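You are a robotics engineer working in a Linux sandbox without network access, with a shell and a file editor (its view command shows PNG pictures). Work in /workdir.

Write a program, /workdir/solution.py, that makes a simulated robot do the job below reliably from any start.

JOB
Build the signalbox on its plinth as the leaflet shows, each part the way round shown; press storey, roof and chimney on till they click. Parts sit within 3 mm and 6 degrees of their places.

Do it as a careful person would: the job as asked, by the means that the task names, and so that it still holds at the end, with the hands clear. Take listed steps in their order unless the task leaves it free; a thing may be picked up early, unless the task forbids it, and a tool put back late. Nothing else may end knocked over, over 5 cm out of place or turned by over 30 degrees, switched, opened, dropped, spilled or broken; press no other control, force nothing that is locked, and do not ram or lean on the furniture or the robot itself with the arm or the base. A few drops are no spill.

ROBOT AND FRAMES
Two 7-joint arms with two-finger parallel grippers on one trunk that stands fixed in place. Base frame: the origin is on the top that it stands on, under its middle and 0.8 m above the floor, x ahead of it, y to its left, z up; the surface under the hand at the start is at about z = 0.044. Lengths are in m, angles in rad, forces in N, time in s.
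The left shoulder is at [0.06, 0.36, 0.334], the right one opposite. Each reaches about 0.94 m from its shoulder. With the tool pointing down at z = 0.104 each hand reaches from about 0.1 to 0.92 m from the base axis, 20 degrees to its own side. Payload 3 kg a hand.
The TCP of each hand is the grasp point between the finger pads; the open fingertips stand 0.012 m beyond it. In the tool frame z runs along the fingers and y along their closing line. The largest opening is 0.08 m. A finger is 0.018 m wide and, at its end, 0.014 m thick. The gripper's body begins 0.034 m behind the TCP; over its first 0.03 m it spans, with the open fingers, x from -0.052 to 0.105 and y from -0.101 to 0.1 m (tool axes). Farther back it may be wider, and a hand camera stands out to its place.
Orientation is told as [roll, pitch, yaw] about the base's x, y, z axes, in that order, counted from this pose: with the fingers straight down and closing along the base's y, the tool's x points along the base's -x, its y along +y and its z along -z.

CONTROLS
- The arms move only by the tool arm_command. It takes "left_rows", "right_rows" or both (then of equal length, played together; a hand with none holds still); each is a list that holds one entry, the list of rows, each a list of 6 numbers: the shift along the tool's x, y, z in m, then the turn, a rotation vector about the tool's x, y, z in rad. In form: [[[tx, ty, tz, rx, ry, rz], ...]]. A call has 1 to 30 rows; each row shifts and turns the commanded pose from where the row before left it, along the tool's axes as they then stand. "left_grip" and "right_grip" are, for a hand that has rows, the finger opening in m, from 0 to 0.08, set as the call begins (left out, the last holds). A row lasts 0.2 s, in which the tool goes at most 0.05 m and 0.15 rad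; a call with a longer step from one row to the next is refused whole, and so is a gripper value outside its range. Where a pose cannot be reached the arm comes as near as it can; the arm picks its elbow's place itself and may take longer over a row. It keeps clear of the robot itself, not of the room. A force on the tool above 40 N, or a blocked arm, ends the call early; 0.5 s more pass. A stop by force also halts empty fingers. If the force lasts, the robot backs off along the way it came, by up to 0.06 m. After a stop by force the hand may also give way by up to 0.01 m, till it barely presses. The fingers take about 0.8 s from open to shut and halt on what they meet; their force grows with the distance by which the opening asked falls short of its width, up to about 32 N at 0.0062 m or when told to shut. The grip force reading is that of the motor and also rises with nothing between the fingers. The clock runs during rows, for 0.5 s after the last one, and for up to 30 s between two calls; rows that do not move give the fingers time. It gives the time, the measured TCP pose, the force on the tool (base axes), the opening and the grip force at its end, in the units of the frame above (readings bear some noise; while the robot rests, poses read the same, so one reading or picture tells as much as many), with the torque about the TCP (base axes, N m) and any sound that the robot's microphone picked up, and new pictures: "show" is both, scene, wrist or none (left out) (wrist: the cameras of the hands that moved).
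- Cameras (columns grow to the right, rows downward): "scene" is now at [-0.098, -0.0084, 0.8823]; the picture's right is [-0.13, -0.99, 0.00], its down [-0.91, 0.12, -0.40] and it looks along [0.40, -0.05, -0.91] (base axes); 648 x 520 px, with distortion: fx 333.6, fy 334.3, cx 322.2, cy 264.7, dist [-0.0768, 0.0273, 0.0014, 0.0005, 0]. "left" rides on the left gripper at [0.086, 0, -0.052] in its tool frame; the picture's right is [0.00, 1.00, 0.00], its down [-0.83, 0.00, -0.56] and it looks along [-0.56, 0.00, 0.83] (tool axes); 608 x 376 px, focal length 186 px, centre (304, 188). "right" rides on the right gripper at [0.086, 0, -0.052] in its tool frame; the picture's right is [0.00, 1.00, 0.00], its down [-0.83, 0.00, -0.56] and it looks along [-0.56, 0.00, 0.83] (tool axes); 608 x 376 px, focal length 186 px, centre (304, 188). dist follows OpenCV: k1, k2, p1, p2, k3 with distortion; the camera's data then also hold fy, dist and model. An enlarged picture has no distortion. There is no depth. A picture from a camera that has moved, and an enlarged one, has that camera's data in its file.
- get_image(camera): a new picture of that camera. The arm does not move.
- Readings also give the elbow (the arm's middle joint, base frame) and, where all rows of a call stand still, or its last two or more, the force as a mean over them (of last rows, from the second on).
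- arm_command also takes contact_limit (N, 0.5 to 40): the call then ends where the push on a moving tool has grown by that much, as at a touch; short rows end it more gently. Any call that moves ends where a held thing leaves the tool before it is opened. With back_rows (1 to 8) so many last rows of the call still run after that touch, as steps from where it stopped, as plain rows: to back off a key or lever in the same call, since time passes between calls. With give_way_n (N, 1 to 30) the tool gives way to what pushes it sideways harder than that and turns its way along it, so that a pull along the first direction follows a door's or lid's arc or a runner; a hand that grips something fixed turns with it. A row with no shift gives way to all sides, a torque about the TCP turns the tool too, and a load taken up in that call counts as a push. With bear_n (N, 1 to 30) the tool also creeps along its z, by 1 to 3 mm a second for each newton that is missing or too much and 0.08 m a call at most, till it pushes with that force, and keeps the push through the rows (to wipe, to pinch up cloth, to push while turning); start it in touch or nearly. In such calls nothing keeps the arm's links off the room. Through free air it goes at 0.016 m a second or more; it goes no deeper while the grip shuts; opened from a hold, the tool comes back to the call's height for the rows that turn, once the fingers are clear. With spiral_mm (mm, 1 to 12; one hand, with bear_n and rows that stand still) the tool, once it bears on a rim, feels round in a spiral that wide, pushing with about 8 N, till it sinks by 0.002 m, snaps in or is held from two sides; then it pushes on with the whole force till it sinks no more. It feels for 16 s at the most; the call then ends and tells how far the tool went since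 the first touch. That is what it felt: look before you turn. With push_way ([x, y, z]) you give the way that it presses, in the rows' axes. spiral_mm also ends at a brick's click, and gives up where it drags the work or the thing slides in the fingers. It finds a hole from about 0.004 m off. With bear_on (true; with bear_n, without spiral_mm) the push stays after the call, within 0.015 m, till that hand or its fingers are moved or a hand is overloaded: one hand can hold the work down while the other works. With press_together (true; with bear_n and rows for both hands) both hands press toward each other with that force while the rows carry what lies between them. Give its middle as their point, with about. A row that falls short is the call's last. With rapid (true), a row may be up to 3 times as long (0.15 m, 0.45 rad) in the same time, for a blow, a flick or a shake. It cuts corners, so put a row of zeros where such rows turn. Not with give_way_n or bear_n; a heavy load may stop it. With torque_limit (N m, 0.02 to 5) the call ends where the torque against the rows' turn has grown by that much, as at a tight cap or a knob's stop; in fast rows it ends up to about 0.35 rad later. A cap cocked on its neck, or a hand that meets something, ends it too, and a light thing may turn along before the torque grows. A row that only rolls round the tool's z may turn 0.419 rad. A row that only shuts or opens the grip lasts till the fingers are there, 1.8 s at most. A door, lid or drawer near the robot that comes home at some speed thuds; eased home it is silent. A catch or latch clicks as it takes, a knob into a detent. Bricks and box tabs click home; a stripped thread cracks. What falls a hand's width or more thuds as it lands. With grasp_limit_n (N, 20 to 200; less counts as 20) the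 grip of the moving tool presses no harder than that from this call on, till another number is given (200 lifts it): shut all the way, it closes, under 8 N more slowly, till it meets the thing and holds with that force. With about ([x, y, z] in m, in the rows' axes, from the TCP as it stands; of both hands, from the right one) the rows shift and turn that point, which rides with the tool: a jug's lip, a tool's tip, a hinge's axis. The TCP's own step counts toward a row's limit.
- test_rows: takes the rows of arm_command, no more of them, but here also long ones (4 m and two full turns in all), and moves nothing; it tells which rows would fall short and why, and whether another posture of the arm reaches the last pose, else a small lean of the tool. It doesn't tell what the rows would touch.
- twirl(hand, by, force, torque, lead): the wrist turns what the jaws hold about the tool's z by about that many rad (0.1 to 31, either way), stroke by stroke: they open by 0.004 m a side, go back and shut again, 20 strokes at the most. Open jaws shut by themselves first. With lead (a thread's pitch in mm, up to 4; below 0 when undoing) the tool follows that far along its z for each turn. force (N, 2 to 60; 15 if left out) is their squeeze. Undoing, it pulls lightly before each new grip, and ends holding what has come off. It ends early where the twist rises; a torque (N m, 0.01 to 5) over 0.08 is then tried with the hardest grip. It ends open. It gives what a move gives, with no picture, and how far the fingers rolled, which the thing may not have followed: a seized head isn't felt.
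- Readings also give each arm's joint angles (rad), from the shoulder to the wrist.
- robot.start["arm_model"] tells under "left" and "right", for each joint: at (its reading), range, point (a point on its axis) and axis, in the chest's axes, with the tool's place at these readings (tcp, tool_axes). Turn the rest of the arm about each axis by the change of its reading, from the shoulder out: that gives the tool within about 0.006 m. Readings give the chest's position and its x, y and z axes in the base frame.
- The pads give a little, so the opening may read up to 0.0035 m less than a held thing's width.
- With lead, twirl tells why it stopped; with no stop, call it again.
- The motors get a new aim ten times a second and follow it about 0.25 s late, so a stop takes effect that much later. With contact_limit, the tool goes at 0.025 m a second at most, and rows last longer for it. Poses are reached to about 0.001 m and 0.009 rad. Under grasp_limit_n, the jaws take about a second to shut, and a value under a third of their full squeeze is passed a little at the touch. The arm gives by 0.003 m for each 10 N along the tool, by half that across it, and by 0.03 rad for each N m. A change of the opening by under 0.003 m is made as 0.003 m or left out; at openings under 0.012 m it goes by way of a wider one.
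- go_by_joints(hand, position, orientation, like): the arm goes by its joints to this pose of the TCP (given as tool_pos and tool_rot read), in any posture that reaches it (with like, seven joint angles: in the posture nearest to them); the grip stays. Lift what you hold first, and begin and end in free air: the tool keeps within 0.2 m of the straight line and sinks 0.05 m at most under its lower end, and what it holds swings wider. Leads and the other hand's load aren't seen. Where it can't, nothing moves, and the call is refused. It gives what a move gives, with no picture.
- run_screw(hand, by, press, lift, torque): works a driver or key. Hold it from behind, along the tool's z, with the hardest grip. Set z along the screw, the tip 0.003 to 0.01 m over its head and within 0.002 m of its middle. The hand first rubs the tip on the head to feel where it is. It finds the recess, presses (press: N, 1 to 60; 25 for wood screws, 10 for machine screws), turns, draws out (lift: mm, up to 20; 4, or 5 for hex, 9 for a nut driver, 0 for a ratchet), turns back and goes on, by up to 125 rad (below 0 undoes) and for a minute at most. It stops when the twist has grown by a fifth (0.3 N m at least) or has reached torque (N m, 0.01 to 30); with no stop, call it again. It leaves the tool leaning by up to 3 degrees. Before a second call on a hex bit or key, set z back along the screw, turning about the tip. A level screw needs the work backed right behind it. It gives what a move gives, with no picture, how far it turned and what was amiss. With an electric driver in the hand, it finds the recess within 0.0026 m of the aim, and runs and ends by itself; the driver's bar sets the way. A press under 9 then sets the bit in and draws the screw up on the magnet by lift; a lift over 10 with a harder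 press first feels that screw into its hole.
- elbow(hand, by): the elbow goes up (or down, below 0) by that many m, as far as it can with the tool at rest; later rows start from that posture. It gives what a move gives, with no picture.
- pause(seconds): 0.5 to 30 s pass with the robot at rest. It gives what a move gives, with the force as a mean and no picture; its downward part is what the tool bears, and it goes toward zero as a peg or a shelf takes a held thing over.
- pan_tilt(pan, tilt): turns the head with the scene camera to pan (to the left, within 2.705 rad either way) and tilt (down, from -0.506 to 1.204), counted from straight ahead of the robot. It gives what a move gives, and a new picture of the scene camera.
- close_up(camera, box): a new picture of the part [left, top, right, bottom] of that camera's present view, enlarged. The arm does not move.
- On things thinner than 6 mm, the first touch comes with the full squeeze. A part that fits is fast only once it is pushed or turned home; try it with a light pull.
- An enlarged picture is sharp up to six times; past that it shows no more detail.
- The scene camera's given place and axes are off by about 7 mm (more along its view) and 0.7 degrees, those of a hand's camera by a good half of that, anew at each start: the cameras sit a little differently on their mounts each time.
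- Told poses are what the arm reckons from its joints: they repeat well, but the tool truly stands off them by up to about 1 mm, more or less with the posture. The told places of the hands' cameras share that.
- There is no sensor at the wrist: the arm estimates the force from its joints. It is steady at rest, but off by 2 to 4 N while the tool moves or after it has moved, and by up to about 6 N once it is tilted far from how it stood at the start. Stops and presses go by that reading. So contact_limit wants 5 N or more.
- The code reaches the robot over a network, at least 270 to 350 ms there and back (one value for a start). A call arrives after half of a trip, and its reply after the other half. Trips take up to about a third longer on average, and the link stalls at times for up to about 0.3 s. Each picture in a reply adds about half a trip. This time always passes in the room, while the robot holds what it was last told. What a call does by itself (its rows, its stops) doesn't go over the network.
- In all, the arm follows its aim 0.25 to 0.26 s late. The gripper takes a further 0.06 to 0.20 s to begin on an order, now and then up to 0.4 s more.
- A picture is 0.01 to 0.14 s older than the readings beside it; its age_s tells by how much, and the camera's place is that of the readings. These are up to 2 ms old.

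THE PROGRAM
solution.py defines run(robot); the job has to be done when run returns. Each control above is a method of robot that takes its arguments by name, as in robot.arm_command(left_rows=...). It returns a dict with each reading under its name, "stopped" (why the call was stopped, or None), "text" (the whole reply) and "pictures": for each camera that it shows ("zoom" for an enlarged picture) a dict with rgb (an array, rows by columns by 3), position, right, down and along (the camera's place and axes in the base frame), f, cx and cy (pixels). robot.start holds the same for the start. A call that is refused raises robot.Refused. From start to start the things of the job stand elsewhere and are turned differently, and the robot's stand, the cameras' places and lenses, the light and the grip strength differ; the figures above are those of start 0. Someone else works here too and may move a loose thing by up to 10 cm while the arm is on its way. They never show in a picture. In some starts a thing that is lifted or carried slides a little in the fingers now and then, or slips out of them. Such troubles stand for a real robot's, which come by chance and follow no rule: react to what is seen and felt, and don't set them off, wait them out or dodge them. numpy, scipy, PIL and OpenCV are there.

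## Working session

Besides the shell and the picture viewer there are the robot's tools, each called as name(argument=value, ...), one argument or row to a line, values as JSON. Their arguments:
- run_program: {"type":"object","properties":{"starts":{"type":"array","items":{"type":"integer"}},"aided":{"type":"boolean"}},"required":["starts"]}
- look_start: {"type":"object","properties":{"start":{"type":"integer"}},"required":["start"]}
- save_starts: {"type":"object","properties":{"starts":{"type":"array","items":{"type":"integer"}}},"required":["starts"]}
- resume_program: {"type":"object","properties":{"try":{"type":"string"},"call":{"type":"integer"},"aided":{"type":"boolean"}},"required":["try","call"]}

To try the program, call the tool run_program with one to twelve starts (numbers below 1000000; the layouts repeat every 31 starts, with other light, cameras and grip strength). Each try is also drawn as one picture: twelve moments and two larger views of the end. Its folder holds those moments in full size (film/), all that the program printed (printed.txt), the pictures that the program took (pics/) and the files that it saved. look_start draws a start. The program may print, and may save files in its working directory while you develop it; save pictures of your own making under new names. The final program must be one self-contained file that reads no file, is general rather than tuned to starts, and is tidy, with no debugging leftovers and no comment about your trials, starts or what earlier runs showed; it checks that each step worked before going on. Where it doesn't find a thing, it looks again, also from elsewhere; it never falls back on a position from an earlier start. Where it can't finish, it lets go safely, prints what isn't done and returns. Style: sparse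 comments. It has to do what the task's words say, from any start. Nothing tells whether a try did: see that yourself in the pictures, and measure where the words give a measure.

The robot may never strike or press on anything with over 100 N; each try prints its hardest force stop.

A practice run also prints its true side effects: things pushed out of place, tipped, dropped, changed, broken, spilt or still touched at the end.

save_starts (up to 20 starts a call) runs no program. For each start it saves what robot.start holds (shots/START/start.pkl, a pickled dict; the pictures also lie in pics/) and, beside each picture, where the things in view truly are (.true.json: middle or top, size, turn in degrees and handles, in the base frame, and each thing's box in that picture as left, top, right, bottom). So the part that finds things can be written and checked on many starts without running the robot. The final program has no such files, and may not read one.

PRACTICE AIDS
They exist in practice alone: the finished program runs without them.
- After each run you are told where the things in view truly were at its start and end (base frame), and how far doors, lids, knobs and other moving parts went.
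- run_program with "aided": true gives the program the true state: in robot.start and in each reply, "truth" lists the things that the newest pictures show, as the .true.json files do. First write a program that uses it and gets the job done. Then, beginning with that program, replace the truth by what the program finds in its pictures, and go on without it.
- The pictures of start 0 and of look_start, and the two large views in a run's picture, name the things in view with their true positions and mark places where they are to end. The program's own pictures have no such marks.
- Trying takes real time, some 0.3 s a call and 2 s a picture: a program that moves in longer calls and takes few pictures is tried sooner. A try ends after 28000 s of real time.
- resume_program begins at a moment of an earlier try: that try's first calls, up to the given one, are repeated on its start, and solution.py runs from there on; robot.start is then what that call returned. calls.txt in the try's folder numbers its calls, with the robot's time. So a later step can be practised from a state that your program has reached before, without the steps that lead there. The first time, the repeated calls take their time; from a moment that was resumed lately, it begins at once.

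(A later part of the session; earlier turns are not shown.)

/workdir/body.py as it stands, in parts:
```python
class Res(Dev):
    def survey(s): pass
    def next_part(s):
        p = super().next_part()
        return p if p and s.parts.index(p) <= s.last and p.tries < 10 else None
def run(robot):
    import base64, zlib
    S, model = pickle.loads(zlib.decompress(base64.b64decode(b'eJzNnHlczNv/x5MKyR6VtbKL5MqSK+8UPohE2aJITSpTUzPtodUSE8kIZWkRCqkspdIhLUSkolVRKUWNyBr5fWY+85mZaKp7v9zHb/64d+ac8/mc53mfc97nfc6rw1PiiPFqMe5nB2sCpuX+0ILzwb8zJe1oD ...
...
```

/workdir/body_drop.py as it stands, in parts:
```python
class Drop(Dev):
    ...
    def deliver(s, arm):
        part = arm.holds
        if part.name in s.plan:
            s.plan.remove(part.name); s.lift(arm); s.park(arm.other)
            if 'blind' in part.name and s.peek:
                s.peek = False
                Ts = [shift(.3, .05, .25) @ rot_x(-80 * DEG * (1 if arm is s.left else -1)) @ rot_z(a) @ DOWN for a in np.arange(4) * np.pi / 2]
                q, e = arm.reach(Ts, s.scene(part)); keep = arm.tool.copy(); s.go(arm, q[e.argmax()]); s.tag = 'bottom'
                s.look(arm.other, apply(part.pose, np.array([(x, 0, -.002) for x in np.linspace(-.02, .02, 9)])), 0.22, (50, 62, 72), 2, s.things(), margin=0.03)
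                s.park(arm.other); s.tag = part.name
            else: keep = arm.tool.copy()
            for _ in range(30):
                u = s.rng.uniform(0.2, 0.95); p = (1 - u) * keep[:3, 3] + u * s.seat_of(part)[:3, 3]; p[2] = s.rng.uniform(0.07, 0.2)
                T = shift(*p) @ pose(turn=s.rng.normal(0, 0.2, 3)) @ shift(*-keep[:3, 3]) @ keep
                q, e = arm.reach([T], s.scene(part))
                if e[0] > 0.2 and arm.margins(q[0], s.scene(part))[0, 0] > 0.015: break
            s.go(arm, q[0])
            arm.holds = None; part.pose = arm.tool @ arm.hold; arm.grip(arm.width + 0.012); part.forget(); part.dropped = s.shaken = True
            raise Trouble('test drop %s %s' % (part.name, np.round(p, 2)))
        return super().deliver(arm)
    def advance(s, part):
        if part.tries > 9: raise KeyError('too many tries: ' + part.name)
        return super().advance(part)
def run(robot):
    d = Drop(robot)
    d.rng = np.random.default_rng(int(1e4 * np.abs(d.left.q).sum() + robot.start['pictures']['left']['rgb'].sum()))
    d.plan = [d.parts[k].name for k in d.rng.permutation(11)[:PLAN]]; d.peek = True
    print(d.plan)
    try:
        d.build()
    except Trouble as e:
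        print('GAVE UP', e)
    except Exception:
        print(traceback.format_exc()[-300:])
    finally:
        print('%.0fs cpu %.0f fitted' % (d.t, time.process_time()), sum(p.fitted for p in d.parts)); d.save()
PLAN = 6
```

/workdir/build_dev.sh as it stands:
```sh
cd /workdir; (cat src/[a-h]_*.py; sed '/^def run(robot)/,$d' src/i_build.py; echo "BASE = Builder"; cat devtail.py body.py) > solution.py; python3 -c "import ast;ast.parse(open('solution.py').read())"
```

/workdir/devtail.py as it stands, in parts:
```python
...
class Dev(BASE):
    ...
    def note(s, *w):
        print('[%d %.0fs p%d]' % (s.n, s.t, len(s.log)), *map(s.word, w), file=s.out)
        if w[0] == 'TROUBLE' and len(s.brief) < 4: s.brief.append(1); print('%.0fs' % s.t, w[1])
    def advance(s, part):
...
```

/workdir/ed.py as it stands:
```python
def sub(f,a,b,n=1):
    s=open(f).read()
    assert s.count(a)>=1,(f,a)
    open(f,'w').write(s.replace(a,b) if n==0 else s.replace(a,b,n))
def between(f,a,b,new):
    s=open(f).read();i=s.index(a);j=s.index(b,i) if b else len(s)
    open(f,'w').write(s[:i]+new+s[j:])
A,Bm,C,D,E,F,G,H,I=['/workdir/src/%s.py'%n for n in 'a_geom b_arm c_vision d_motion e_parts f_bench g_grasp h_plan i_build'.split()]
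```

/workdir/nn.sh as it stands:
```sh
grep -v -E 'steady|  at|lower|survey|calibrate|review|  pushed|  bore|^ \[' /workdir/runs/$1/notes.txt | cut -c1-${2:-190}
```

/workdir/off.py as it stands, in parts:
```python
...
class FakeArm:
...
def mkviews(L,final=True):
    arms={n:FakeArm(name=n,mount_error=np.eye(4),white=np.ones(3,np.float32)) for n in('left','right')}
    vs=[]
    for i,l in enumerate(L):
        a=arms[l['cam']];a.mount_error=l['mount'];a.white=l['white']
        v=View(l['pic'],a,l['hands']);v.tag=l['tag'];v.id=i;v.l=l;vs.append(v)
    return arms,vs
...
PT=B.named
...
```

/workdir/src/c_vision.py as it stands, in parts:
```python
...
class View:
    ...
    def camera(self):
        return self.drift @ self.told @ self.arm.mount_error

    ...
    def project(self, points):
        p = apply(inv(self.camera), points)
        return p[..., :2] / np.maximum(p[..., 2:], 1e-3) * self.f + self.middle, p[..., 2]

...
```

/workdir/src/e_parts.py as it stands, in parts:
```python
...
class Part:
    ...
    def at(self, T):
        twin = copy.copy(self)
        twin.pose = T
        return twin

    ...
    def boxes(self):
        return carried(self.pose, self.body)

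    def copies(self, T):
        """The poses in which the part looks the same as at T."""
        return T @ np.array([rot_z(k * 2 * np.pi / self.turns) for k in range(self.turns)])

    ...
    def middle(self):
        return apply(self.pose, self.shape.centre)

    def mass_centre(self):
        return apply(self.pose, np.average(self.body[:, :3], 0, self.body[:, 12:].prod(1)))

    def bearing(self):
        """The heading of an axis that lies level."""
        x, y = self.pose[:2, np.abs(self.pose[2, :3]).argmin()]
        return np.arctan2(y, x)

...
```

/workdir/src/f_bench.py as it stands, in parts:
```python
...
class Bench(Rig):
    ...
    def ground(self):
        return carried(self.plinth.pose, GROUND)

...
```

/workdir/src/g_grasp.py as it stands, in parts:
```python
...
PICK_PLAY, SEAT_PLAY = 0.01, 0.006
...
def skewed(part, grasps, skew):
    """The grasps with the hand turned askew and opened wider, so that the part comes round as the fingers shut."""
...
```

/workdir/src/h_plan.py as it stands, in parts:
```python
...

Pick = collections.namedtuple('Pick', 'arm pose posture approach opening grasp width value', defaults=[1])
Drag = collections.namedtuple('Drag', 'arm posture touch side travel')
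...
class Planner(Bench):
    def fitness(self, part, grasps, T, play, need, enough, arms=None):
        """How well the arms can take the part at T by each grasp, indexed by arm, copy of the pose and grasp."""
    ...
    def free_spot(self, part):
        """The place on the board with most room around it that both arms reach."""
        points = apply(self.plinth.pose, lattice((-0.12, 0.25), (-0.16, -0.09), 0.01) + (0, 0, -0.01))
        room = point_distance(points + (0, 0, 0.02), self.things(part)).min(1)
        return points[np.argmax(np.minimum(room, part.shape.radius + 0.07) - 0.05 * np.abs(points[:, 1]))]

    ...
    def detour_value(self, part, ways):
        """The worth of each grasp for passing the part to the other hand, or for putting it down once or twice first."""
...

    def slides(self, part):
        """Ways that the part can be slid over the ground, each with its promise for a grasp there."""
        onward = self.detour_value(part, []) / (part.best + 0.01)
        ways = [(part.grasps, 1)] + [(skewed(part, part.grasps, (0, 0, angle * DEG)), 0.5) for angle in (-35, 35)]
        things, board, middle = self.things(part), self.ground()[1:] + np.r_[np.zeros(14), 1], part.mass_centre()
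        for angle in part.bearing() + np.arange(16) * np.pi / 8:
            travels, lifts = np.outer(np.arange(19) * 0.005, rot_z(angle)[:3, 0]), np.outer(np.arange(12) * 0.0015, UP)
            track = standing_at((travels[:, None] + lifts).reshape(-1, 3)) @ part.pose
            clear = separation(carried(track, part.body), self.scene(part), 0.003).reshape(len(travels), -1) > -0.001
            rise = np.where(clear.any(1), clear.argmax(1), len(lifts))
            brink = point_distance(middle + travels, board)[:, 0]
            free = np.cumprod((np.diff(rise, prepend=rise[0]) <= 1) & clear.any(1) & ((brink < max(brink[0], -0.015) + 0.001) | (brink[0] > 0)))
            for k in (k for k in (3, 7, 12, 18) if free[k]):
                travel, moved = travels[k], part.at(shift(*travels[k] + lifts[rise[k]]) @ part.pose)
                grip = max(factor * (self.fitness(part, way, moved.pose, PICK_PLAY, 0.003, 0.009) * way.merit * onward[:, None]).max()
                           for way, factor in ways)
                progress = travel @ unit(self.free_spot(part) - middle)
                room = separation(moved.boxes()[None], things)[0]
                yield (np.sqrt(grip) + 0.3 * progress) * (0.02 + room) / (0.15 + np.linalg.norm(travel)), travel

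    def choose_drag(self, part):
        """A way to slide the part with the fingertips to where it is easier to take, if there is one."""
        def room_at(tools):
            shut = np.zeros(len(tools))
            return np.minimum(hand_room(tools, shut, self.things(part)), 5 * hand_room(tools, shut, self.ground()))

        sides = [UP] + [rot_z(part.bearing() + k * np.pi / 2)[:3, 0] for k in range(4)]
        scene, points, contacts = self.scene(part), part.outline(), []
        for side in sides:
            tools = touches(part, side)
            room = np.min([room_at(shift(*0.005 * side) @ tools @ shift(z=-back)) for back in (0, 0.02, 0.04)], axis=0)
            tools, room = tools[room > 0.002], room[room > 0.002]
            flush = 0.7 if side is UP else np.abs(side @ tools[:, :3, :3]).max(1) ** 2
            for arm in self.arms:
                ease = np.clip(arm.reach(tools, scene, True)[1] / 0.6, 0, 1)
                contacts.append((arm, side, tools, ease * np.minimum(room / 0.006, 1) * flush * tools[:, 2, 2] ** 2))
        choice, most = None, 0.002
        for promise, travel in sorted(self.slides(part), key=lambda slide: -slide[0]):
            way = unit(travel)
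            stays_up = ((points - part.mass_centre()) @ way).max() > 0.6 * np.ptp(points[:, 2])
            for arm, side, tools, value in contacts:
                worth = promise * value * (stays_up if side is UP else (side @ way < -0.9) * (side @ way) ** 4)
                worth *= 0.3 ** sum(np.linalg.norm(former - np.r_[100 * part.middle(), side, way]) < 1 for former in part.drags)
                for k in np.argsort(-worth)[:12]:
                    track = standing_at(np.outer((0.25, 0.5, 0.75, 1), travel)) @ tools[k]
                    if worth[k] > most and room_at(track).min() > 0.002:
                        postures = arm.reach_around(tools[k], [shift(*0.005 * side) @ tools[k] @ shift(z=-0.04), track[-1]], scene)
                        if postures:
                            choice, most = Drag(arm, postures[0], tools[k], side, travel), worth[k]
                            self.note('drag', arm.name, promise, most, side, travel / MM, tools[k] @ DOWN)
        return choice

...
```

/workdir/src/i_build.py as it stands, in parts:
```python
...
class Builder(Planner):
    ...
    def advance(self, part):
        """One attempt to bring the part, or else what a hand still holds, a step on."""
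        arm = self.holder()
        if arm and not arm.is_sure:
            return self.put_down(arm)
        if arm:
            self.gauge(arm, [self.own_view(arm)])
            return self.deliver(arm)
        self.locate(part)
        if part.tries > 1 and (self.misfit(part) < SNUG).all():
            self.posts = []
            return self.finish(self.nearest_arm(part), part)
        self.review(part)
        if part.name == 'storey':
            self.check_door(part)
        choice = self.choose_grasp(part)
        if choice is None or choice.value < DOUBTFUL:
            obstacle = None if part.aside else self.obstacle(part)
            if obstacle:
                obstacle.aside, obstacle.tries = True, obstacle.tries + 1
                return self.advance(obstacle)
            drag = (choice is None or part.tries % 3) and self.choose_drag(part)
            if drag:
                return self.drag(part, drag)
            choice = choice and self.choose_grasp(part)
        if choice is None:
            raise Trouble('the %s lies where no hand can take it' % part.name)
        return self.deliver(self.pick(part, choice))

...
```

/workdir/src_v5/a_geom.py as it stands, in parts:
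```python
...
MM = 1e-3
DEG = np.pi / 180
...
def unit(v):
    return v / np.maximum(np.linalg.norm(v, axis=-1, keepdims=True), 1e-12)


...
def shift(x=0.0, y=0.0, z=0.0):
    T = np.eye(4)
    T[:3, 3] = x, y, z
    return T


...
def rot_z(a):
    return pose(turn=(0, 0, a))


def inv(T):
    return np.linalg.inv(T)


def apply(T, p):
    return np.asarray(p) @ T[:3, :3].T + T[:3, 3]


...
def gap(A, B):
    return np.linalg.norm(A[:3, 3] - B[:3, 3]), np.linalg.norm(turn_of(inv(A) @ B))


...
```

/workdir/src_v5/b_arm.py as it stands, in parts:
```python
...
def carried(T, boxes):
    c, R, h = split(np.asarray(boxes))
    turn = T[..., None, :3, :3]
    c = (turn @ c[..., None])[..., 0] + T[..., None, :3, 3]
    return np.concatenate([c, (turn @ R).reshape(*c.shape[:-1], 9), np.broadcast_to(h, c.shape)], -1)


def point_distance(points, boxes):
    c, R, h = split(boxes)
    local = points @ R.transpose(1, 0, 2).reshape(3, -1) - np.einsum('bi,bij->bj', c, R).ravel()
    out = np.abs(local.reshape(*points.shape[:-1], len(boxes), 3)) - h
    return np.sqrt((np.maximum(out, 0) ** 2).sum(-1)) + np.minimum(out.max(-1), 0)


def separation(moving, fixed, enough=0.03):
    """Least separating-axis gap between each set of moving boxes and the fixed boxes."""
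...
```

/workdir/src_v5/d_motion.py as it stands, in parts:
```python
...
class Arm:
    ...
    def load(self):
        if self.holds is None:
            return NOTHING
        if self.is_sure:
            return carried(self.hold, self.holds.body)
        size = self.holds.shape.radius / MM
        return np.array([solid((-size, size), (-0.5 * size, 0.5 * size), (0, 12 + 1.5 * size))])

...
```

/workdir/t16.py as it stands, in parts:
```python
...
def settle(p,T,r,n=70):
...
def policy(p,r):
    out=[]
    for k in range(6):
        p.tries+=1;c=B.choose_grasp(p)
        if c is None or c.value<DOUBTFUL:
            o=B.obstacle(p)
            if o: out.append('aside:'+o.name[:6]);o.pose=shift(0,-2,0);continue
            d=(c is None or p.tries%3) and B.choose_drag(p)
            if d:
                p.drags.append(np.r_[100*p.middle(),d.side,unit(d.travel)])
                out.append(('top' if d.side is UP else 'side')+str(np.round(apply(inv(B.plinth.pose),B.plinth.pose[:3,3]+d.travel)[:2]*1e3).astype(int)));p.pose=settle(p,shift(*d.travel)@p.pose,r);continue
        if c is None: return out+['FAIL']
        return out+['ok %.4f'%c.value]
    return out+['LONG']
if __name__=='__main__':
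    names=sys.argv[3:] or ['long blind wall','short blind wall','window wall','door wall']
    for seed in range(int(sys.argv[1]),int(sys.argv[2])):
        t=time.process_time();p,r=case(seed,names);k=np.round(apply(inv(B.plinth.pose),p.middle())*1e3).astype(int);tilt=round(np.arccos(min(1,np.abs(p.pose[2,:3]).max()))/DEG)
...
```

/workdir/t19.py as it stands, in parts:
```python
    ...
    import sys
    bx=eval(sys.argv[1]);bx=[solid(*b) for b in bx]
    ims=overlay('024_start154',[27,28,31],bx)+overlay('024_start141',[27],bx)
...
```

View /workdir/v/a.png

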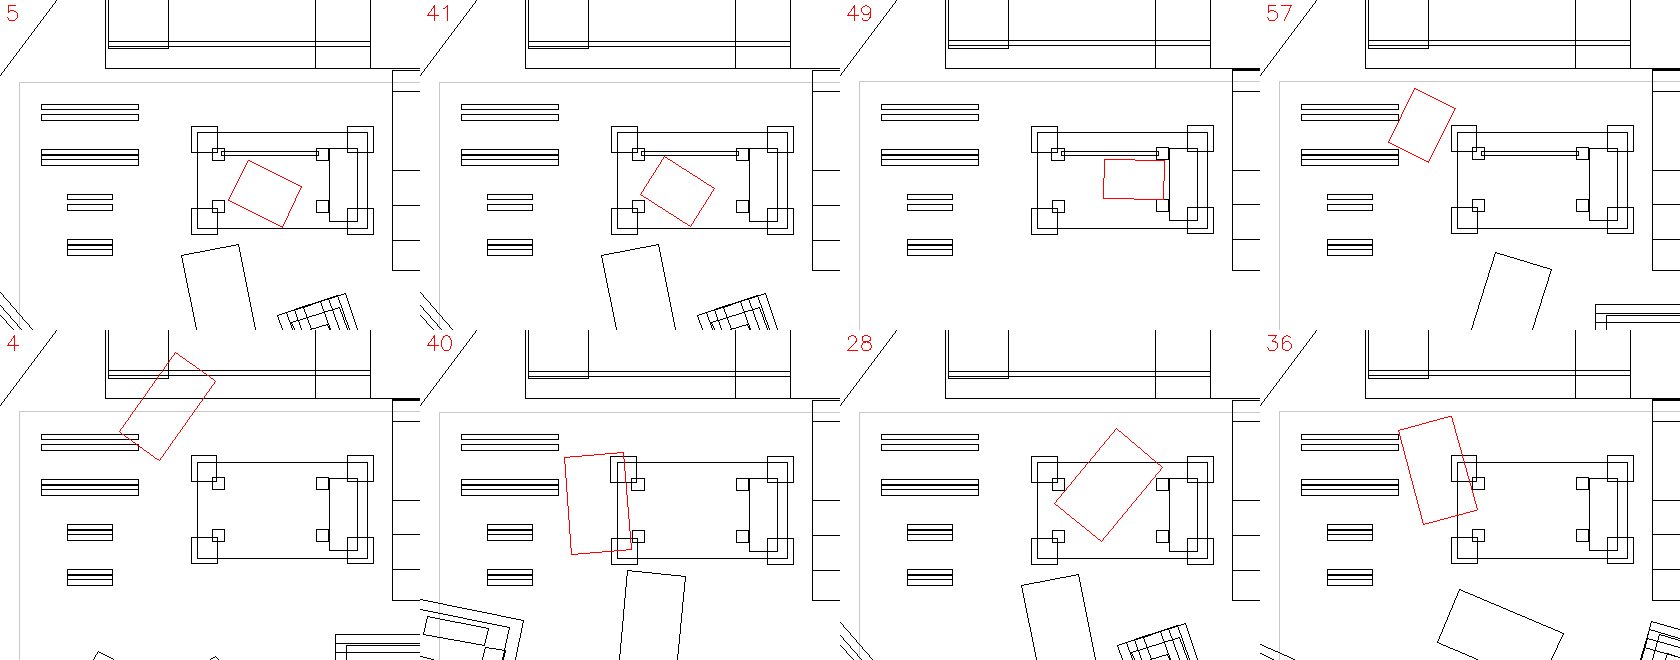

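```bash
cd /workdir && python3 - <<'E'
from ed import *
between(H,'''    def slides(self, part):''','''    def choose_drag(''','''    def sliding(self, part, angle):
        """Poses, 5 mm apart, through which the part goes when it is slid that way, giving way to what it brushes."""
        scene, board = self.scene(part), self.ground()[1:] + np.r_[np.zeros(14), 1]
        brink = point_distance(part.mass_centre()[None], board)[0, 0]
        while True:
            frame = shift(*part.mass_centre()) @ rot_z(angle)
            trials = frame @ SLIDE_STEPS @ inv(frame) @ part.pose
            clear = separation(carried(trials, part.body), scene, 0.002) > -0.001
            part = part.at(trials[clear.argmax()])
            if not clear.any() or brink < 0 and point_distance(part.mass_centre()[None], board)[0, 0] > max(brink, -0.015) + 0.001:
                return
            yield part

    def slides(self, part):
        """Ways that the part can be slid over the ground, each with its promise for a grasp there."""
        onward = self.detour_value(part, []) / (part.best + 0.01)
        ways = [(part.grasps, 1)] + [(skewed(part, part.grasps, (0, 0, angle * DEG)), 0.5) for angle in (-35, 35)]
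        things, outward = self.things(part), unit(self.free_spot(part) - part.middle())
        for angle in part.bearing() + np.arange(16) * np.pi / 8:
            for k, moved in zip(range(1, 21), self.sliding(part, angle)):
                if k in (3, 7, 13, 20):
                    travel = 0.005 * k * rot_z(angle)[:3, 0]
                    grip = max(factor * (self.fitness(part, way, moved.pose, PICK_PLAY, 0.002, 0.009) * way.merit * onward[:, None]).max()
                               for way, factor in ways)
                    room = separation(moved.boxes()[None], things)[0]
                    brushing = 1 + 20 * np.linalg.norm(moved.middle() - part.middle() - travel) + gap(moved.pose, part.pose)[1]
                    yield (np.sqrt(grip) + 0.3 * travel @ outward + 0.01) * (0.02 + room) / (0.15 + 0.005 * k) / brushing, travel

''')
sub(H,"def choose_drag(self, part):","def choose_drag(self, part, least):")
sub(H,"choice, most = None, 0.002\n","choice, most = None, least\n")
sub(H,"tools, room = tools[room > 0.002], room[room > 0.002]","tools, room = tools[room > 0.001], room[room > 0.001]")
sub(H,"room_at(track).min() > 0.002:","room_at(track).min() > 0.001:")
sub(H,"Pick = collections","""SLIDE_STEPS = np.array([shift(0.005, side * MM, lift * MM) @ rot_z(turn * DEG) for side, lift, turn in sorted(
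    itertools.product((0, -2.5, 2.5), (0, 1.5), (0, -3, 3, -7, 7)), key=lambda step: np.abs(step) @ (3, 1, 1))])

Pick = collections""")
sub(I,"drag = (choice is None or part.tries % 3) and self.choose_drag(part)","drag = (choice is None or part.tries % 3) and self.choose_drag(part, 0.002 if choice else 0)")
sub('t16.py',"B.choose_drag(p)","B.choose_drag(p,0.002 if c else 0)")
sub('t16.py',"p.pose=settle(p,shift(*d.travel)@p.pose,r);continue","p.pose=settle(p,[m for _,m in zip(range(round(np.linalg.norm(d.travel)/.005)),B.sliding(p,np.arctan2(d.travel[1],d.travel[0])))][-1].pose,r);continue")
sub('t16.py',"names=sys.argv[3:] or","names=sys.argv[2:] or")
sub('t16.py',"range(int(sys.argv[1]),int(sys.argv[2]))","eval(sys.argv[1])")
E
export OMP_NUM_THREADS=1 OPENBLAS_NUM_THREADS=1; (timeout 570 python3 t16.py 5,41,49,57,12 > o1.txt 2>&1 & timeout 570 python3 t16.py 4,40,28,36 > o2.txt 2>&1; wait); cat o1.txt o2.txt
```

```text
5 short bli [ -5 -14   2] 0 top[ 11 -33] top[ 31 -15] ok 0.0000 183s
41 short bli [-13 -12   2] 0 top[ 20 -29] top[ 30 -19] ok 0.0001 167s
49 short bli [24  0 14] 33 top[-40 -92] top[ 26 -23] ok 0.0058 111s
57 short bli [-108   55   -8] 0 top[-5 14] ok 0.0053 43s
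4 long blin [-102  103   10] 38 top[14 63] ok 0.0629 24s
40 long blin [-92   6  -2] 11 top[20 62] top[-14   4] ok 0.0184 45s
28 long blin [-1 25  2] 0 top[-3 35] ok 0.0177 34s
36 long blin [-92  40   5] 27 ok 0.0004 12s
```

```bash
cd /workdir && python3 - <<'E'
from ed import *
between('body_drop.py',"            if 'blind' in part.name and s.peek:","            for _ in range(30):","            keep = arm.tool.copy()\n")
sub('body_drop.py',"d.plan = [d.parts[k].name for k in d.rng.permutation(11)[:PLAN]]; d.peek = True\n    print(d.plan)","d.plan = [d.parts[k].name for k in d.rng.permutation(PARTS)[:PLAN]]")
sub('body_drop.py',"    def advance(s, part):\n","    def next_part(s):\n        p = super().next_part()\n        return p if p and s.parts.index(p) <= LAST else None\n    def advance(s, part):\n")
sub('body_drop.py',"part.tries > 9","part.tries > 12")
sub('body_drop.py',"PLAN = 6","PLAN, PARTS, LAST = 4, range(4), 3")
sub('devtail.py',"if w[0] == 'TROUBLE' and len(s.brief) < 4:","if w[0] == 'TROUBLE' and len(s.brief) < 3 and 'test' not in str(w[1]):")
E
cp body_drop.py body.py; sh build_dev.sh
```

```text
(no output)
```

run_program(
  starts=[157,159,163,170,176,181],
  aided=true,
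)

```text
start 157: the program ran to its end; ended at 1160 s after 450 calls; force stops 0; side effects: none; picture: runs/028_start157/film.png
truly, at the start (base frame, m): long blind wall middle [0.497, 0.26, 0.044], turned -90.0 degrees; short blind wall middle [0.407, 0.26, 0.044], turned -90.0 degrees; door wall middle [0.362, 0.26, 0.044], turned -90.0 degrees; window wall middle [0.452, 0.26, 0.044], turned -90.0 degrees; plank floor middle [0.173, 0.205, 0.013], turned 78.0 degrees; lever frame middle [0.158, -0.042, 0.02], turned 126.0 degrees; black model heater middle [0.253, -0.455, 0.036], turned 141.0 degrees; green staircase middle [0.161, -0.225, 0.032], turned -67.0 degrees; glazed storey middle [0.295, 0.103, 0.042], turned -17.0 degrees; slate roof middle [0.269, -0.048, 0.031], turned -90.0 degrees; brick chimney middle [0.273, -0.273, 0.022], turned -175.0 degrees; tied bundle of pipes middle [0.577, -0.117, 0.072], turned -90.0 degrees; pipe with the small wire loop middle [0.613, -0.105, 0.071], turned -90.0 degrees; yellow wagon middle [0.594, -0.122, 0.04], turned -90.0 degrees; leaflet middle [0.44, -0.257, 0.147], turned -90.0 degrees; model yard hut middle [0.691, -0.086, 0.075], turned -90.0 degrees
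truly, at the end (base frame, m): long blind wall middle [0.455, 0.081, 0.054], turned 90.0 degrees; short blind wall middle [0.429, 0.029, 0.054], turned 180.0 degrees; door wall middle [0.429, 0.133, 0.054], turned 0.0 degrees; window wall middle [0.403, 0.08, 0.054], turned -90.0 degrees; plank floor middle [0.173, 0.205, 0.013], turned 78.0 degrees; lever frame middle [0.158, -0.042, 0.02], turned 126.0 degrees; green staircase middle [0.161, -0.225, 0.032], turned -67.0 degrees; glazed storey middle [0.295, 0.103, 0.042], turned -17.0 degrees; slate roof middle [0.269, -0.048, 0.031], turned -90.0 degrees; stone plinth middle [0.429, 0.068, 0.049], turned -90.0 degrees; signalbox kit board middle [0.367, -0.07, 0.015], turned -90.0 degrees; yellow wagon fourth wheelset middle [0.594, -0.009, 0.024], turned to -0.0 degrees (shut 0.0, open 360.0); yellow wagon third wheelset middle [0.594, -0.061, 0.024], turned to -0.0 degrees (shut 0.0, open 360.0); tied bundle of pipes middle [0.577, -0.117, 0.072], turned -90.0 degrees; pipe with the small wire loop middle [0.613, -0.105, 0.071], turned -90.0 degrees; yellow wagon middle [0.594, -0.122, 0.04], turned -90.0 degrees
truly, parts that move: yellow wagon fourth wheelset turns from 0 (shut) to 360 (open) degrees: -0 at the start, -0 to -0 on the way, -0 at the end; bucket link turns from 0 (shut) to 80 (open) degrees: 0 at the start, 0 to 0 on the way, 0 at the end; servo push rod turns from 0 (shut) to 80 (open) degrees: 0 at the start, 0 to 0 on the way, 0 at the end; bucket rocker turns from 0 (shut) to 80 (open) degrees: -0 at the start, -0 to -0 on the way, -0 at the end; digger stick turns from 0 (shut) to 28 (open) degrees: -0 at the start, -0 to -0 on the way, -0 at the end; yellow wagon third wheelset turns from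 0 (shut) to 360 (open) degrees: -0 at the start, -0 to -0 on the way, -0 at the end; stick push rod turns from 0 (shut) to 80 (open) degrees: 0 at the start, 0 to 0 on the way, 0 at the end; stick servo horn turns from 0 (shut) to 80 (open) degrees: -0 at the start, -0 to -0 on the way, -0 at the end
1038s the door wall has slid in the fingers
1159s cpu 386 fitted 4

start 159: the program ran to its end; ended at 1545 s after 646 calls; force stops 0; side effects: none; picture: runs/028_start159/film.png
truly, at the start (base frame, m): long blind wall middle [0.497, 0.26, 0.044], turned -90.0 degrees; short blind wall middle [0.407, 0.26, 0.044], turned -90.0 degrees; door wall middle [0.362, 0.26, 0.044], turned -90.0 degrees; window wall middle [0.452, 0.26, 0.044], turned -90.0 degrees; plank floor middle [0.271, 0.308, 0.023], turned 179.0 degrees; lever frame middle [0.162, -0.251, 0.02], turned -155.0 degrees; black model heater middle [0.257, -0.31, 0.036], turned -90.0 degrees; green staircase middle [0.183, -0.162, 0.032], turned 25.0 degrees; glazed storey middle [0.176, 0.169, 0.037], turned 112.0 degrees; slate roof middle [0.217, -0.029, 0.031], turned 110.0 degrees; brick chimney middle [0.278, -0.403, 0.022], turned 35.0 degrees; tied bundle of pipes middle [0.577, -0.117, 0.072], turned -90.0 degrees; pipe with the small wire loop middle [0.613, -0.105, 0.071], turned -90.0 degrees; yellow wagon middle [0.594, -0.122, 0.04], turned -90.0 degrees; model yard hut middle [0.691, -0.086, 0.075], turned -90.0 degrees; yellow wagon fourth wheelset middle [0.594, -0.009, 0.024], turned to -0.0 degrees (shut 0.0, open 360.0)
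truly, at the end (base frame, m): long blind wall middle [0.457, 0.079, 0.054], turned 90.0 degrees; short blind wall middle [0.43, 0.027, 0.054], turned 0.0 degrees; door wall middle [0.431, 0.131, 0.054], turned 0.0 degrees; window wall middle [0.405, 0.079, 0.054], turned -90.0 degrees; plank floor middle [0.273, 0.308, 0.023], turned 179.0 degrees; glazed storey middle [0.177, 0.169, 0.036], turned 112.0 degrees; slate roof middle [0.218, -0.029, 0.031], turned 109.0 degrees; stone plinth middle [0.43, 0.067, 0.049], turned -90.0 degrees; signalbox kit board middle [0.368, -0.07, 0.015], turned -90.0 degrees; yellow wagon fourth wheelset middle [0.594, -0.009, 0.024], turned to -0.0 degrees (shut 0.0, open 360.0); yellow wagon third wheelset middle [0.594, -0.061, 0.024], turned to -0.0 degrees (shut 0.0, open 360.0); tied bundle of pipes middle [0.577, -0.117, 0.072], turned -90.0 degrees; pipe with the small wire loop middle [0.613, -0.105, 0.071], turned -90.0 degrees; yellow wagon middle [0.594, -0.122, 0.04], turned -90.0 degrees; model yard hut middle [0.691, -0.086, 0.075], turned -90.0 degrees; yellow wagon second wheelset middle [0.594, -0.185, 0.024], turned to -0.0 degrees (shut 0.0, open 360.0)
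truly, parts that move: yellow wagon fourth wheelset turns from 0 (shut) to 360 (open) degrees: -0 at the start, -0 to -0 on the way, -0 at the end; bucket link turns from 0 (shut) to 80 (open) degrees: 0 at the start, 0 to 0 on the way, 0 at the end; servo push rod turns from 0 (shut) to 80 (open) degrees: 0 at the start, 0 to 0 on the way, 0 at the end; bucket rocker turns from 0 (shut) to 80 (open) degrees: -0 at the start, -0 to -0 on the way, -0 at the end; digger stick turns from 0 (shut) to 28 (open) degrees: -0 at the start, -0 to -0 on the way, -0 at the end; yellow wagon third wheelset turns from 0 (shut) to 360 (open) degrees: -0 at the start, -0 to -0 on the way, -0 at the end; digger coupler turns from 0 (shut) to 22 (open) degrees: -0 at the start, -0 to -0 on the way, -0 at the end; yellow wagon second wheelset turns from 0 (shut) to 360 (open) degrees: -0 at the start, -0 to -0 on the way, -0 at the end
553s the fingers did not close on the short blind wall
890s the fingers did not close on the short blind wall
1180s the window wall is no longer where it was
1543s cpu 348 fitted 4

start 163: the program ran to its end; ended at 871 s after 379 calls; force stops 0; side effects: none; picture: runs/028_start163/film.png
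truly, at the start (base frame, m): long blind wall middle [0.497, 0.21, 0.044], turned -90.0 degrees; short blind wall middle [0.407, 0.21, 0.044], turned -90.0 degrees; door wall middle [0.362, 0.21, 0.044], turned -90.0 degrees; window wall middle [0.452, 0.21, 0.044], turned -90.0 degrees; plank floor middle [0.261, 0.239, 0.023], turned 8.0 degrees; lever frame middle [0.216, -0.453, 0.034], turned 2.0 degrees; black model heater middle [0.257, -0.36, 0.036], turned -90.0 degrees; green staircase middle [0.144, -0.21, 0.011], turned 98.0 degrees; glazed storey middle [0.241, 0.022, 0.042], turned -19.0 degrees; slate roof middle [0.269, -0.098, 0.031], turned -90.0 degrees; brick chimney middle [0.295, -0.428, 0.022], turned -7.0 degrees; leaflet middle [0.44, -0.307, 0.147], turned -90.0 degrees; digger stick middle [0.629, -0.462, 0.229], turned to -0.0 degrees (shut 0.0, open 28.0); servo push rod middle [0.612, -0.472, 0.214], turned to 0.0 degrees (shut 0.0, open 80.0); servo horn middle [0.626, -0.475, 0.238], turned to -0.0 degrees (shut 0.0, open 80.0); tied bundle of pipes middle [0.577, -0.166, 0.072], turned -90.0 degrees
truly, at the end (base frame, m): long blind wall middle [0.456, 0.03, 0.054], turned -90.0 degrees; short blind wall middle [0.429, -0.022, 0.054], turned 0.0 degrees; door wall middle [0.43, 0.082, 0.054], turned 0.0 degrees; window wall middle [0.404, 0.03, 0.054], turned -90.0 degrees; plank floor middle [0.261, 0.239, 0.023], turned 8.0 degrees; black model heater middle [0.257, -0.36, 0.036], turned -90.0 degrees; green staircase middle [0.144, -0.21, 0.011], turned 98.0 degrees; glazed storey middle [0.241, 0.022, 0.042], turned -19.0 degrees; slate roof middle [0.269, -0.098, 0.031], turned -90.0 degrees; brick chimney middle [0.295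, -0.428, 0.022], turned -7.0 degrees; stone plinth middle [0.43, 0.018, 0.049], turned -90.0 degrees; signalbox kit board middle [0.367, -0.12, 0.015], turned -90.0 degrees; yellow wagon fourth wheelset middle [0.594, -0.059, 0.024], turned to -0.0 degrees (shut 0.0, open 360.0); yellow wagon third wheelset middle [0.594, -0.111, 0.024], turned to -0.0 degrees (shut 0.0, open 360.0); tied bundle of pipes middle [0.577, -0.166, 0.072], turned -90.0 degrees; pipe with the small wire loop middle [0.613, -0.155, 0.071], turned -90.0 degrees
truly, parts that move: digger stick turns from 0 (shut) to 28 (open) degrees: -0 at the start, -0 to -0 on the way, -0 at the end; servo push rod turns from 0 (shut) to 80 (open) degrees: 0 at the start, 0 to 0 on the way, 0 at the end; servo horn turns from 0 (shut) to 80 (open) degrees: -0 at the start, -0 to -0 on the way, -0 at the end; yellow wagon fourth wheelset turns from 0 (shut) to 360 (open) degrees: -0 at the start, -0 to -0 on the way, -0 at the end; yellow wagon third wheelset turns from 0 (shut) to 360 (open) degrees: -0 at the start, -0 to -0 on the way, -0 at the end
322s the short blind wall is no longer where it was
358s the short blind wall is no longer where it was
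803s the right arm strays from its way
870s cpu 232 fitted 4

start 170: the program ran to its end; ended at 648 s after 207 calls; force stops 1, the hardest at 40 N; side effects: none; picture: runs/028_start170/film.png
truly, at the start (base frame, m): long blind wall middle [0.497, 0.26, 0.044], turned -90.0 degrees; short blind wall middle [0.407, 0.26, 0.044], turned -90.0 degrees; door wall middle [0.362, 0.26, 0.044], turned -90.0 degrees; window wall middle [0.452, 0.26, 0.044], turned -90.0 degrees; plank floor middle [0.256, 0.289, 0.023], turned 25.0 degrees; lever frame middle [0.171, -0.189, 0.006], turned -63.0 degrees; black model heater middle [0.279, -0.459, 0.036], turned 18.0 degrees; green staircase middle [0.184, -0.302, 0.032], turned -179.0 degrees; glazed storey middle [0.163, 0.106, 0.036], turned 24.0 degrees; slate roof middle [0.232, -0.058, 0.031], turned 124.0 degrees; brick chimney middle [0.258, -0.389, 0.022], turned 22.0 degrees; leaflet middle [0.44, -0.257, 0.147], turned -90.0 degrees; digger stick middle [0.629, -0.412, 0.229], turned to -0.0 degrees (shut 0.0, open 28.0); bucket rocker middle [0.603, -0.405, 0.184], turned to -0.0 degrees (shut 0.0, open 80.0); bucket link middle [0.595, -0.403, 0.173], turned to 0.0 degrees (shut 0.0, open 80.0); servo push rod middle [0.612, -0.422, 0.214], turned to 0.0 degrees (shut 0.0, open 80.0)
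truly, at the end (base frame, m): long blind wall middle [0.506, 0.06, 0.016], turned -90.0 degrees; short blind wall middle [0.407, 0.26, 0.044], turned -90.0 degrees; door wall middle [0.362, 0.26, 0.044], turned -90.0 degrees; window wall middle [0.452, 0.26, 0.044], turned -90.0 degrees; plank floor middle [0.256, 0.289, 0.023], turned 25.0 degrees; lever frame middle [0.171, -0.189, 0.006], turned -63.0 degrees; black model heater middle [0.279, -0.459, 0.036], turned 18.0 degrees; green staircase middle [0.184, -0.302, 0.032], turned -179.0 degrees; glazed storey middle [0.163, 0.106, 0.036], turned 24.0 degrees; slate roof middle [0.232, -0.058, 0.031], turned 124.0 degrees; brick chimney middle [0.259, -0.389, 0.022], turned 22.0 degrees; stone plinth middle [0.428, 0.068, 0.049], turned -90.0 degrees; yellow wagon fourth wheelset middle [0.594, -0.009, 0.024], turned to -0.0 degrees (shut 0.0, open 360.0); tied bundle of pipes middle [0.577, -0.116, 0.072], turned -90.0 degrees; signalbox kit board middle [0.367, -0.07, 0.015], turned -90.0 degrees; pipe with the small wire loop middle [0.613, -0.105, 0.071], turned -90.0 degrees
truly, parts that move: digger stick turns from 0 (shut) to 28 (open) degrees: -0 at the start, -0 to -0 on the way, -0 at the end; bucket rocker turns from 0 (shut) to 80 (open) degrees: -0 at the start, -0 to -0 on the way, -0 at the end; bucket link turns from 0 (shut) to 80 (open) degrees: 0 at the start, 0 to 0 on the way, 0 at the end; servo push rod turns from 0 (shut) to 80 (open) degrees: 0 at the start, 0 to 0 on the way, 0 at the end; yellow wagon fourth wheelset turns from 0 (shut) to 360 (open) degrees: -0 at the start, -0 to -0 on the way, -0 at the end; yellow wagon third wheelset turns from 0 (shut) to 360 (open) degrees: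 -0 at the start, -0 to -0 on the way, -0 at the end
y", line 2378, in build
    self.advance(part)
    ~~~~~~~~~~~~^^^^^^
  File "solution.py", line 2465, in advance
    if part.tries > 12: raise KeyError('too many tries: ' + part.name)
                        ^^^^^^^^^^^^^^^^^^^^^^^^^^^^^^^^^^^^^^^^^^^^^^
KeyError: 'too many tries: long blind wall'

648s cpu 240 fitted 0

start 176: the program ran to its end; ended at 1286 s after 522 calls; force stops 2, the hardest at 40 N; side effects: none; picture: runs/028_start176/film.png
truly, at the start (base frame, m): long blind wall middle [0.497, 0.26, 0.044], turned -90.0 degrees; short blind wall middle [0.407, 0.26, 0.044], turned -90.0 degrees; door wall middle [0.362, 0.26, 0.044], turned -90.0 degrees; window wall middle [0.452, 0.26, 0.044], turned -90.0 degrees; plank floor middle [0.209, 0.32, 0.023], turned -125.0 degrees; lever frame middle [0.299, -0.201, 0.034], turned -127.0 degrees; black model heater middle [0.257, -0.31, 0.036], turned -90.0 degrees; green staircase middle [0.177, -0.129, 0.032], turned -37.0 degrees; glazed storey middle [0.191, 0.106, 0.039], turned 113.0 degrees; slate roof middle [0.219, -0.017, 0.031], turned 8.0 degrees; brick chimney middle [0.256, -0.429, 0.022], turned -55.0 degrees; tied bundle of pipes middle [0.577, -0.117, 0.072], turned -90.0 degrees; leaflet middle [0.44, -0.257, 0.147], turned -90.0 degrees; pipe with the small wire loop middle [0.613, -0.105, 0.071], turned -90.0 degrees; yellow wagon middle [0.594, -0.122, 0.04], turned -90.0 degrees; bucket rocker middle [0.603, -0.405, 0.184], turned to -0.0 degrees (shut 0.0, open 80.0)
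truly, at the end (base frame, m): long blind wall middle [0.456, 0.08, 0.054], turned -90.0 degrees; short blind wall middle [0.429, 0.028, 0.054], turned -180.0 degrees; door wall middle [0.43, 0.132, 0.054], turned 0.0 degrees; window wall middle [0.404, 0.08, 0.054], turned -90.0 degrees; plank floor middle [0.209, 0.32, 0.023], turned -125.0 degrees; lever frame middle [0.299, -0.201, 0.034], turned -127.0 degrees; black model heater middle [0.257, -0.31, 0.036], turned -90.0 degrees; green staircase middle [0.177, -0.129, 0.032], turned -37.0 degrees; glazed storey middle [0.19, 0.106, 0.039], turned 113.0 degrees; slate roof middle [0.219, -0.017, 0.031], turned 8.0 degrees; brick chimney middle [0.256, -0.43, 0.022], turned -55.0 degrees; stone plinth middle [0.43, 0.068, 0.049], turned -90.0 degrees; signalbox kit board middle [0.367, -0.07, 0.015], turned -90.0 degrees; yellow wagon fourth wheelset middle [0.594, -0.009, 0.024], turned to -0.0 degrees (shut 0.0, open 360.0); tied bundle of pipes middle [0.577, -0.117, 0.072], turned -90.0 degrees; leaflet middle [0.44, -0.257, 0.147], turned -90.0 degrees
truly, parts that move: bucket rocker turns from 0 (shut) to 80 (open) degrees: -0 at the start, -0 to -0 on the way, -0 at the end; digger stick turns from 0 (shut) to 28 (open) degrees: -0 at the start, -0 to -0 on the way, -0 at the end; yellow wagon fourth wheelset turns from 0 (shut) to 360 (open) degrees: -0 at the start, -0 to -0 on the way, -0 at the end; bucket link turns from 0 (shut) to 80 (open) degrees: 0 at the start, 0 to 0 on the way, 0 at the end; servo push rod turns from 0 (shut) to 80 (open) degrees: 0 at the start, 0 to 0 on the way, 0 at the end; servo horn turns from 0 (shut) to 80 (open) degrees: -0 at the start, -0 to -0 on the way, -0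 at the end; yellow wagon third wheelset turns from 0 (shut) to 360 (open) degrees: -0 at the start, -0 to -0 on the way, -0 at the end; stick push rod turns from 0 (shut) to 80 (open) degrees: 0 at the start, 0 to 0 on the way, 0 at the end
358s the right arm strays from its way
653s the short blind wall has slid in the fingers
1076s the door wall hangs askew in the fingers
1285s cpu 411 fitted 4

start 181: the program ran to its end; ended at 950 s after 422 calls; force stops 0; side effects: none; picture: runs/028_start181/film.png
truly, at the start (base frame, m): long blind wall middle [0.497, 0.26, 0.044], turned -90.0 degrees; short blind wall middle [0.407, 0.26, 0.044], turned -90.0 degrees; door wall middle [0.362, 0.26, 0.044], turned -90.0 degrees; window wall middle [0.452, 0.26, 0.044], turned -90.0 degrees; plank floor middle [0.355, 0.349, 0.018], turned 12.0 degrees; lever frame middle [0.34, 0.011, 0.034], turned -41.0 degrees; black model heater middle [0.257, -0.31, 0.036], turned -90.0 degrees; green staircase middle [0.151, 0.109, 0.011], turned 75.0 degrees; glazed storey middle [0.269, 0.11, 0.042], turned -90.0 degrees; slate roof middle [0.2, -0.078, 0.03], turned -66.0 degrees; brick chimney middle [0.265, -0.45, 0.022], turned -90.0 degrees; stick push rod middle [0.655, -0.417, 0.261], turned to 0.0 degrees (shut 0.0, open 80.0); tied bundle of pipes middle [0.577, -0.116, 0.072], turned -90.0 degrees; digger stick middle [0.629, -0.412, 0.229], turned to -0.0 degrees (shut 0.0, open 28.0); pipe with the small wire loop middle [0.613, -0.105, 0.071], turned -90.0 degrees; stick servo horn middle [0.661, -0.42, 0.237], turned to -0.0 degrees (shut 0.0, open 80.0)
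truly, at the end (base frame, m): long blind wall middle [0.455, 0.08, 0.054], turned -90.0 degrees; short blind wall middle [0.429, 0.028, 0.054], turned 180.0 degrees; door wall middle [0.429, 0.132, 0.054], turned 180.0 degrees; window wall middle [0.403, 0.079, 0.054], turned 90.0 degrees; plank floor middle [0.355, 0.349, 0.018], turned 12.0 degrees; lever frame middle [0.34, 0.011, 0.034], turned -41.0 degrees; green staircase middle [0.151, 0.109, 0.011], turned 75.0 degrees; glazed storey middle [0.269, 0.11, 0.042], turned -90.0 degrees; slate roof middle [0.2, -0.078, 0.03], turned -67.0 degrees; stone plinth middle [0.429, 0.068, 0.049], turned -90.0 degrees; yellow wagon fourth wheelset middle [0.594, -0.009, 0.024], turned to -0.0 degrees (shut 0.0, open 360.0); signalbox kit board middle [0.367, -0.07, 0.015], turned -90.0 degrees; yellow wagon third wheelset middle [0.594, -0.061, 0.024], turned to -0.0 degrees (shut 0.0, open 360.0); tied bundle of pipes middle [0.577, -0.116, 0.072], turned -90.0 degrees; pipe with the small wire loop middle [0.613, -0.105, 0.071], turned -90.0 degrees; yellow wagon middle [0.594, -0.122, 0.04], turned -90.0 degrees
truly, parts that move: stick push rod turns from 0 (shut) to 80 (open) degrees: 0 at the start, 0 to 0 on the way, 0 at the end; digger stick turns from 0 (shut) to 28 (open) degrees: -0 at the start, -0 to -0 on the way, -0 at the end; stick servo horn turns from 0 (shut) to 80 (open) degrees: -0 at the start, -0 to -0 on the way, -0 at the end; yellow wagon fourth wheelset turns from 0 (shut) to 360 (open) degrees: -0 at the start, -0 to -0 on the way, -0 at the end; yellow wagon third wheelset turns from 0 (shut) to 360 (open) degrees: -0 at the start, -0 to -0 on the way, -0 at the end; bucket link turns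 from 0 (shut) to 80 (open) degrees: 0 at the start, 0 to 0 on the way, 0 at the end; servo push rod turns from 0 (shut) to 80 (open) degrees: 0 at the start, 0 to 0 on the way, 0 at the end; servo horn turns from 0 (shut) to 80 (open) degrees: -0 at the start, -0 to -0 on the way, -0 at the end
948s cpu 226 fitted 4
```

```bash
cd /workdir && cat > t21.py <<'E'
from off import *
L=load('028_start181');arms,vs=mkviews(L);out=[]
for name,half in (('door wall',.0225),('window wall',.0485)):
  for side in (1,-1):
    best=[]
    for v in vs:
        T=v.l['poses'][name][0]
        if T is None or v.id<21: continue
        if v.id>60: continue
        v.arm=FakeArm(name=v.arm.name,mount_error=v.l['mount'])
        if T[2,2]<.9 or abs(T[2,3]-.014)>.003: continue
        T=min(PT[name].copies(T),key=lambda X:gap(X,rot_z(-np.pi/2))[1])
        P=apply(T,np.array([(-half*side,side*.002,.06),(half*side,side*.002,.06),(half*side,side*.002,0),(-half*side,side*.002,0)]));uv,z=v.project(P)
        if (uv<0).any() or (uv>v.size).any(): continue
        facing=unit(v.camera[:3,3]-P.mean(0))@T[:3,1]*side
        if facing>0: best.append((cv2.contourArea(uv.astype(np.float32)),v.id,uv))
    for a,i,uv in sorted(best,key=lambda b:-b[0])[:1]:
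        w=int(half*2*5000);H=cv2.getPerspectiveTransform(uv.astype(np.float32),np.float32([(w,0),(0,0),(0,300),(w,300)]))
        im=cv2.warpPerspective(vs[i].rgb,H,(w,300));cv2.putText(im,'%d %d'%(side,i),(3,14),0,.5,(0,255,255));out.append(im)
cv2.imwrite('v/a.png',np.hstack(out)[...,::-1])
E
python3 t21.py; sh nn.sh 028_start170 160 | tail -32
```

```text
[129 363s p44] found long blind wall [477.1  73.3  15.6] [-90.1  -0.1 -90. ] off truth [ 0.1 -0.7 -0.5] [0.79 0.86]
[130 363s p45] drag left 0.0 0.0 [0. 0. 1.] [ -5.73 -13.86   0.  ] [507.1  73.3  29.6] [  0.   0. -90.]
[130 363s p45] drag left 0.0 0.0 [-0.  1.  0.] [ -5.73 -13.86   0.  ] [520.1 131.5  30.9] [ -7.9  18.4 -68.8]
[130 363s p45] drag left 0.0 0.0 [0. 0. 1.] [  0.01 -15.     0.  ] [507.1  73.3  29.6] [  0.   0. -90.]
[135 392s p45] stop hand): the force on the tool changed by as much as was asked 
[143 407s p47] examine long blind wall 0.86 [1.   0.95] [0.36 0.38]
[143 407s p47] found long blind wall [476.3  59.   15.8] [-90.    0.1 -89.8] off truth [-0.7  0.2 -0.2] [0.87 0.86]
[144 407s p48] drag left 0.0 0.0 [0. 0. 1.] [-5.8  13.83  0.  ] [506.3  54.8  32.2] [  0.  -20.  -89.8]
[148 433s p48] stop hand): the force on the tool changed by as much as was asked 
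[154 443s p50] examine long blind wall 0.83 [0.95 0.99] [0.4 0.3]
[154 443s p50] found long blind wall [536.8  69.9  14.3] [ 85.9   0.2 -89.8] off truth [ 0.9 -0.2  0.5] [0.12 0.46]
[155 443s p51] drag left 0.0 0.0 [0. 0. 1.] [ -5.69 -13.88   0.  ] [506.9  65.5  33.9] [-0.  20.  90.2]
[155 443s p51] drag left 0.0 0.0 [0. 0. 1.] [-5.79 13.84  0.  ] [506.9  69.8  31.6] [  0.    0.  -89.8]
[160 476s p51] stop hand): the force on the tool changed by as much as was asked 
[166 490s p53] examine long blind wall 0.86 [0.88 0.99] [0.39 0.39]
[166 490s p53] found long blind wall [476.7  80.3  20.3] [-95.6   0.5 -90.1] off truth [ 0.6 -0.7  1.4] [0.24 0.5 ]
[167 490s p54] drag left 0.0 0.0 [0. 0. 1.] [ -5.76 -13.85   0.  ] [506.6  80.3  32.9] [  0.    0.  -90.1]
[167 490s p54] drag left 0.0 0.0 [0. 0. 1.] [-5.72 13.87  0.  ] [506.6  80.3  32.9] [  0.    0.  -90.1]
[171 520s p54] stop hand): the force on the tool changed by as much as was asked 
[177 532s p56] examine long blind wall 0.81 [0.87 1.  ] [0.38 0.31]
[177 532s p56] found long blind wall [476.3  83.9  21.4] [-96.9   0.  -89.7] off truth [ 0.1 -0.   1.7] [0.75 0.27]
[178 532s p57] drag left 0.0 0.0 [0. 0. 1.] [ -5.68 -13.88   0.  ] [506.1  84.   33.5] [  0.    0.  -89.7]
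[182 565s p57] stop hand): the force on the tool changed by as much as was asked 
[188 579s p59] examine long blind wall 0.84 [0.9  0.95] [0.39 0.36]
[188 579s p59] found long blind wall [476.5  71.8  20.8] [-95.2   0.1 -90. ] off truth [ 0.3 -0.2  2.1] [0.18 0.53]
[189 579s p60] drag left 0.0 0.0 [0. 0. 1.] [ -5.74 -13.86   0.  ] [506.3  71.8  33.4] [  0.   0. -90.]
[189 579s p60] drag left 0.0 0.0 [0. 1. 0.] [ -5.74 -13.86   0.  ] [519.3 131.1  31.2] [ -7.9  18.4 -68.8]
[189 579s p60] drag left 0.0 0.0 [0. 1. 0.] [ -0. -15.  -0.] [500.1 135.5  32.1] [-14.4  14.   -1.8]
[199 618s p62] examine long blind wall 0.83 [0.89 0.99] [0.37 0.35]
[199 618s p62] found long blind wall [476.4  71.8  15.7] [-90.1  -0.1 -90.2] off truth [ 0.4 -0.3 -0.4] [0.73 0.97]
[200 618s p63] drag left 0.0 0.0 [0. 0. 1.] [ -5.78 -13.84   0.  ] [506.4  71.7  29.6] [  0.    0.  -90.2]
[205 644s p63] stop hand): the force on the tool changed by as much as was asked 
```

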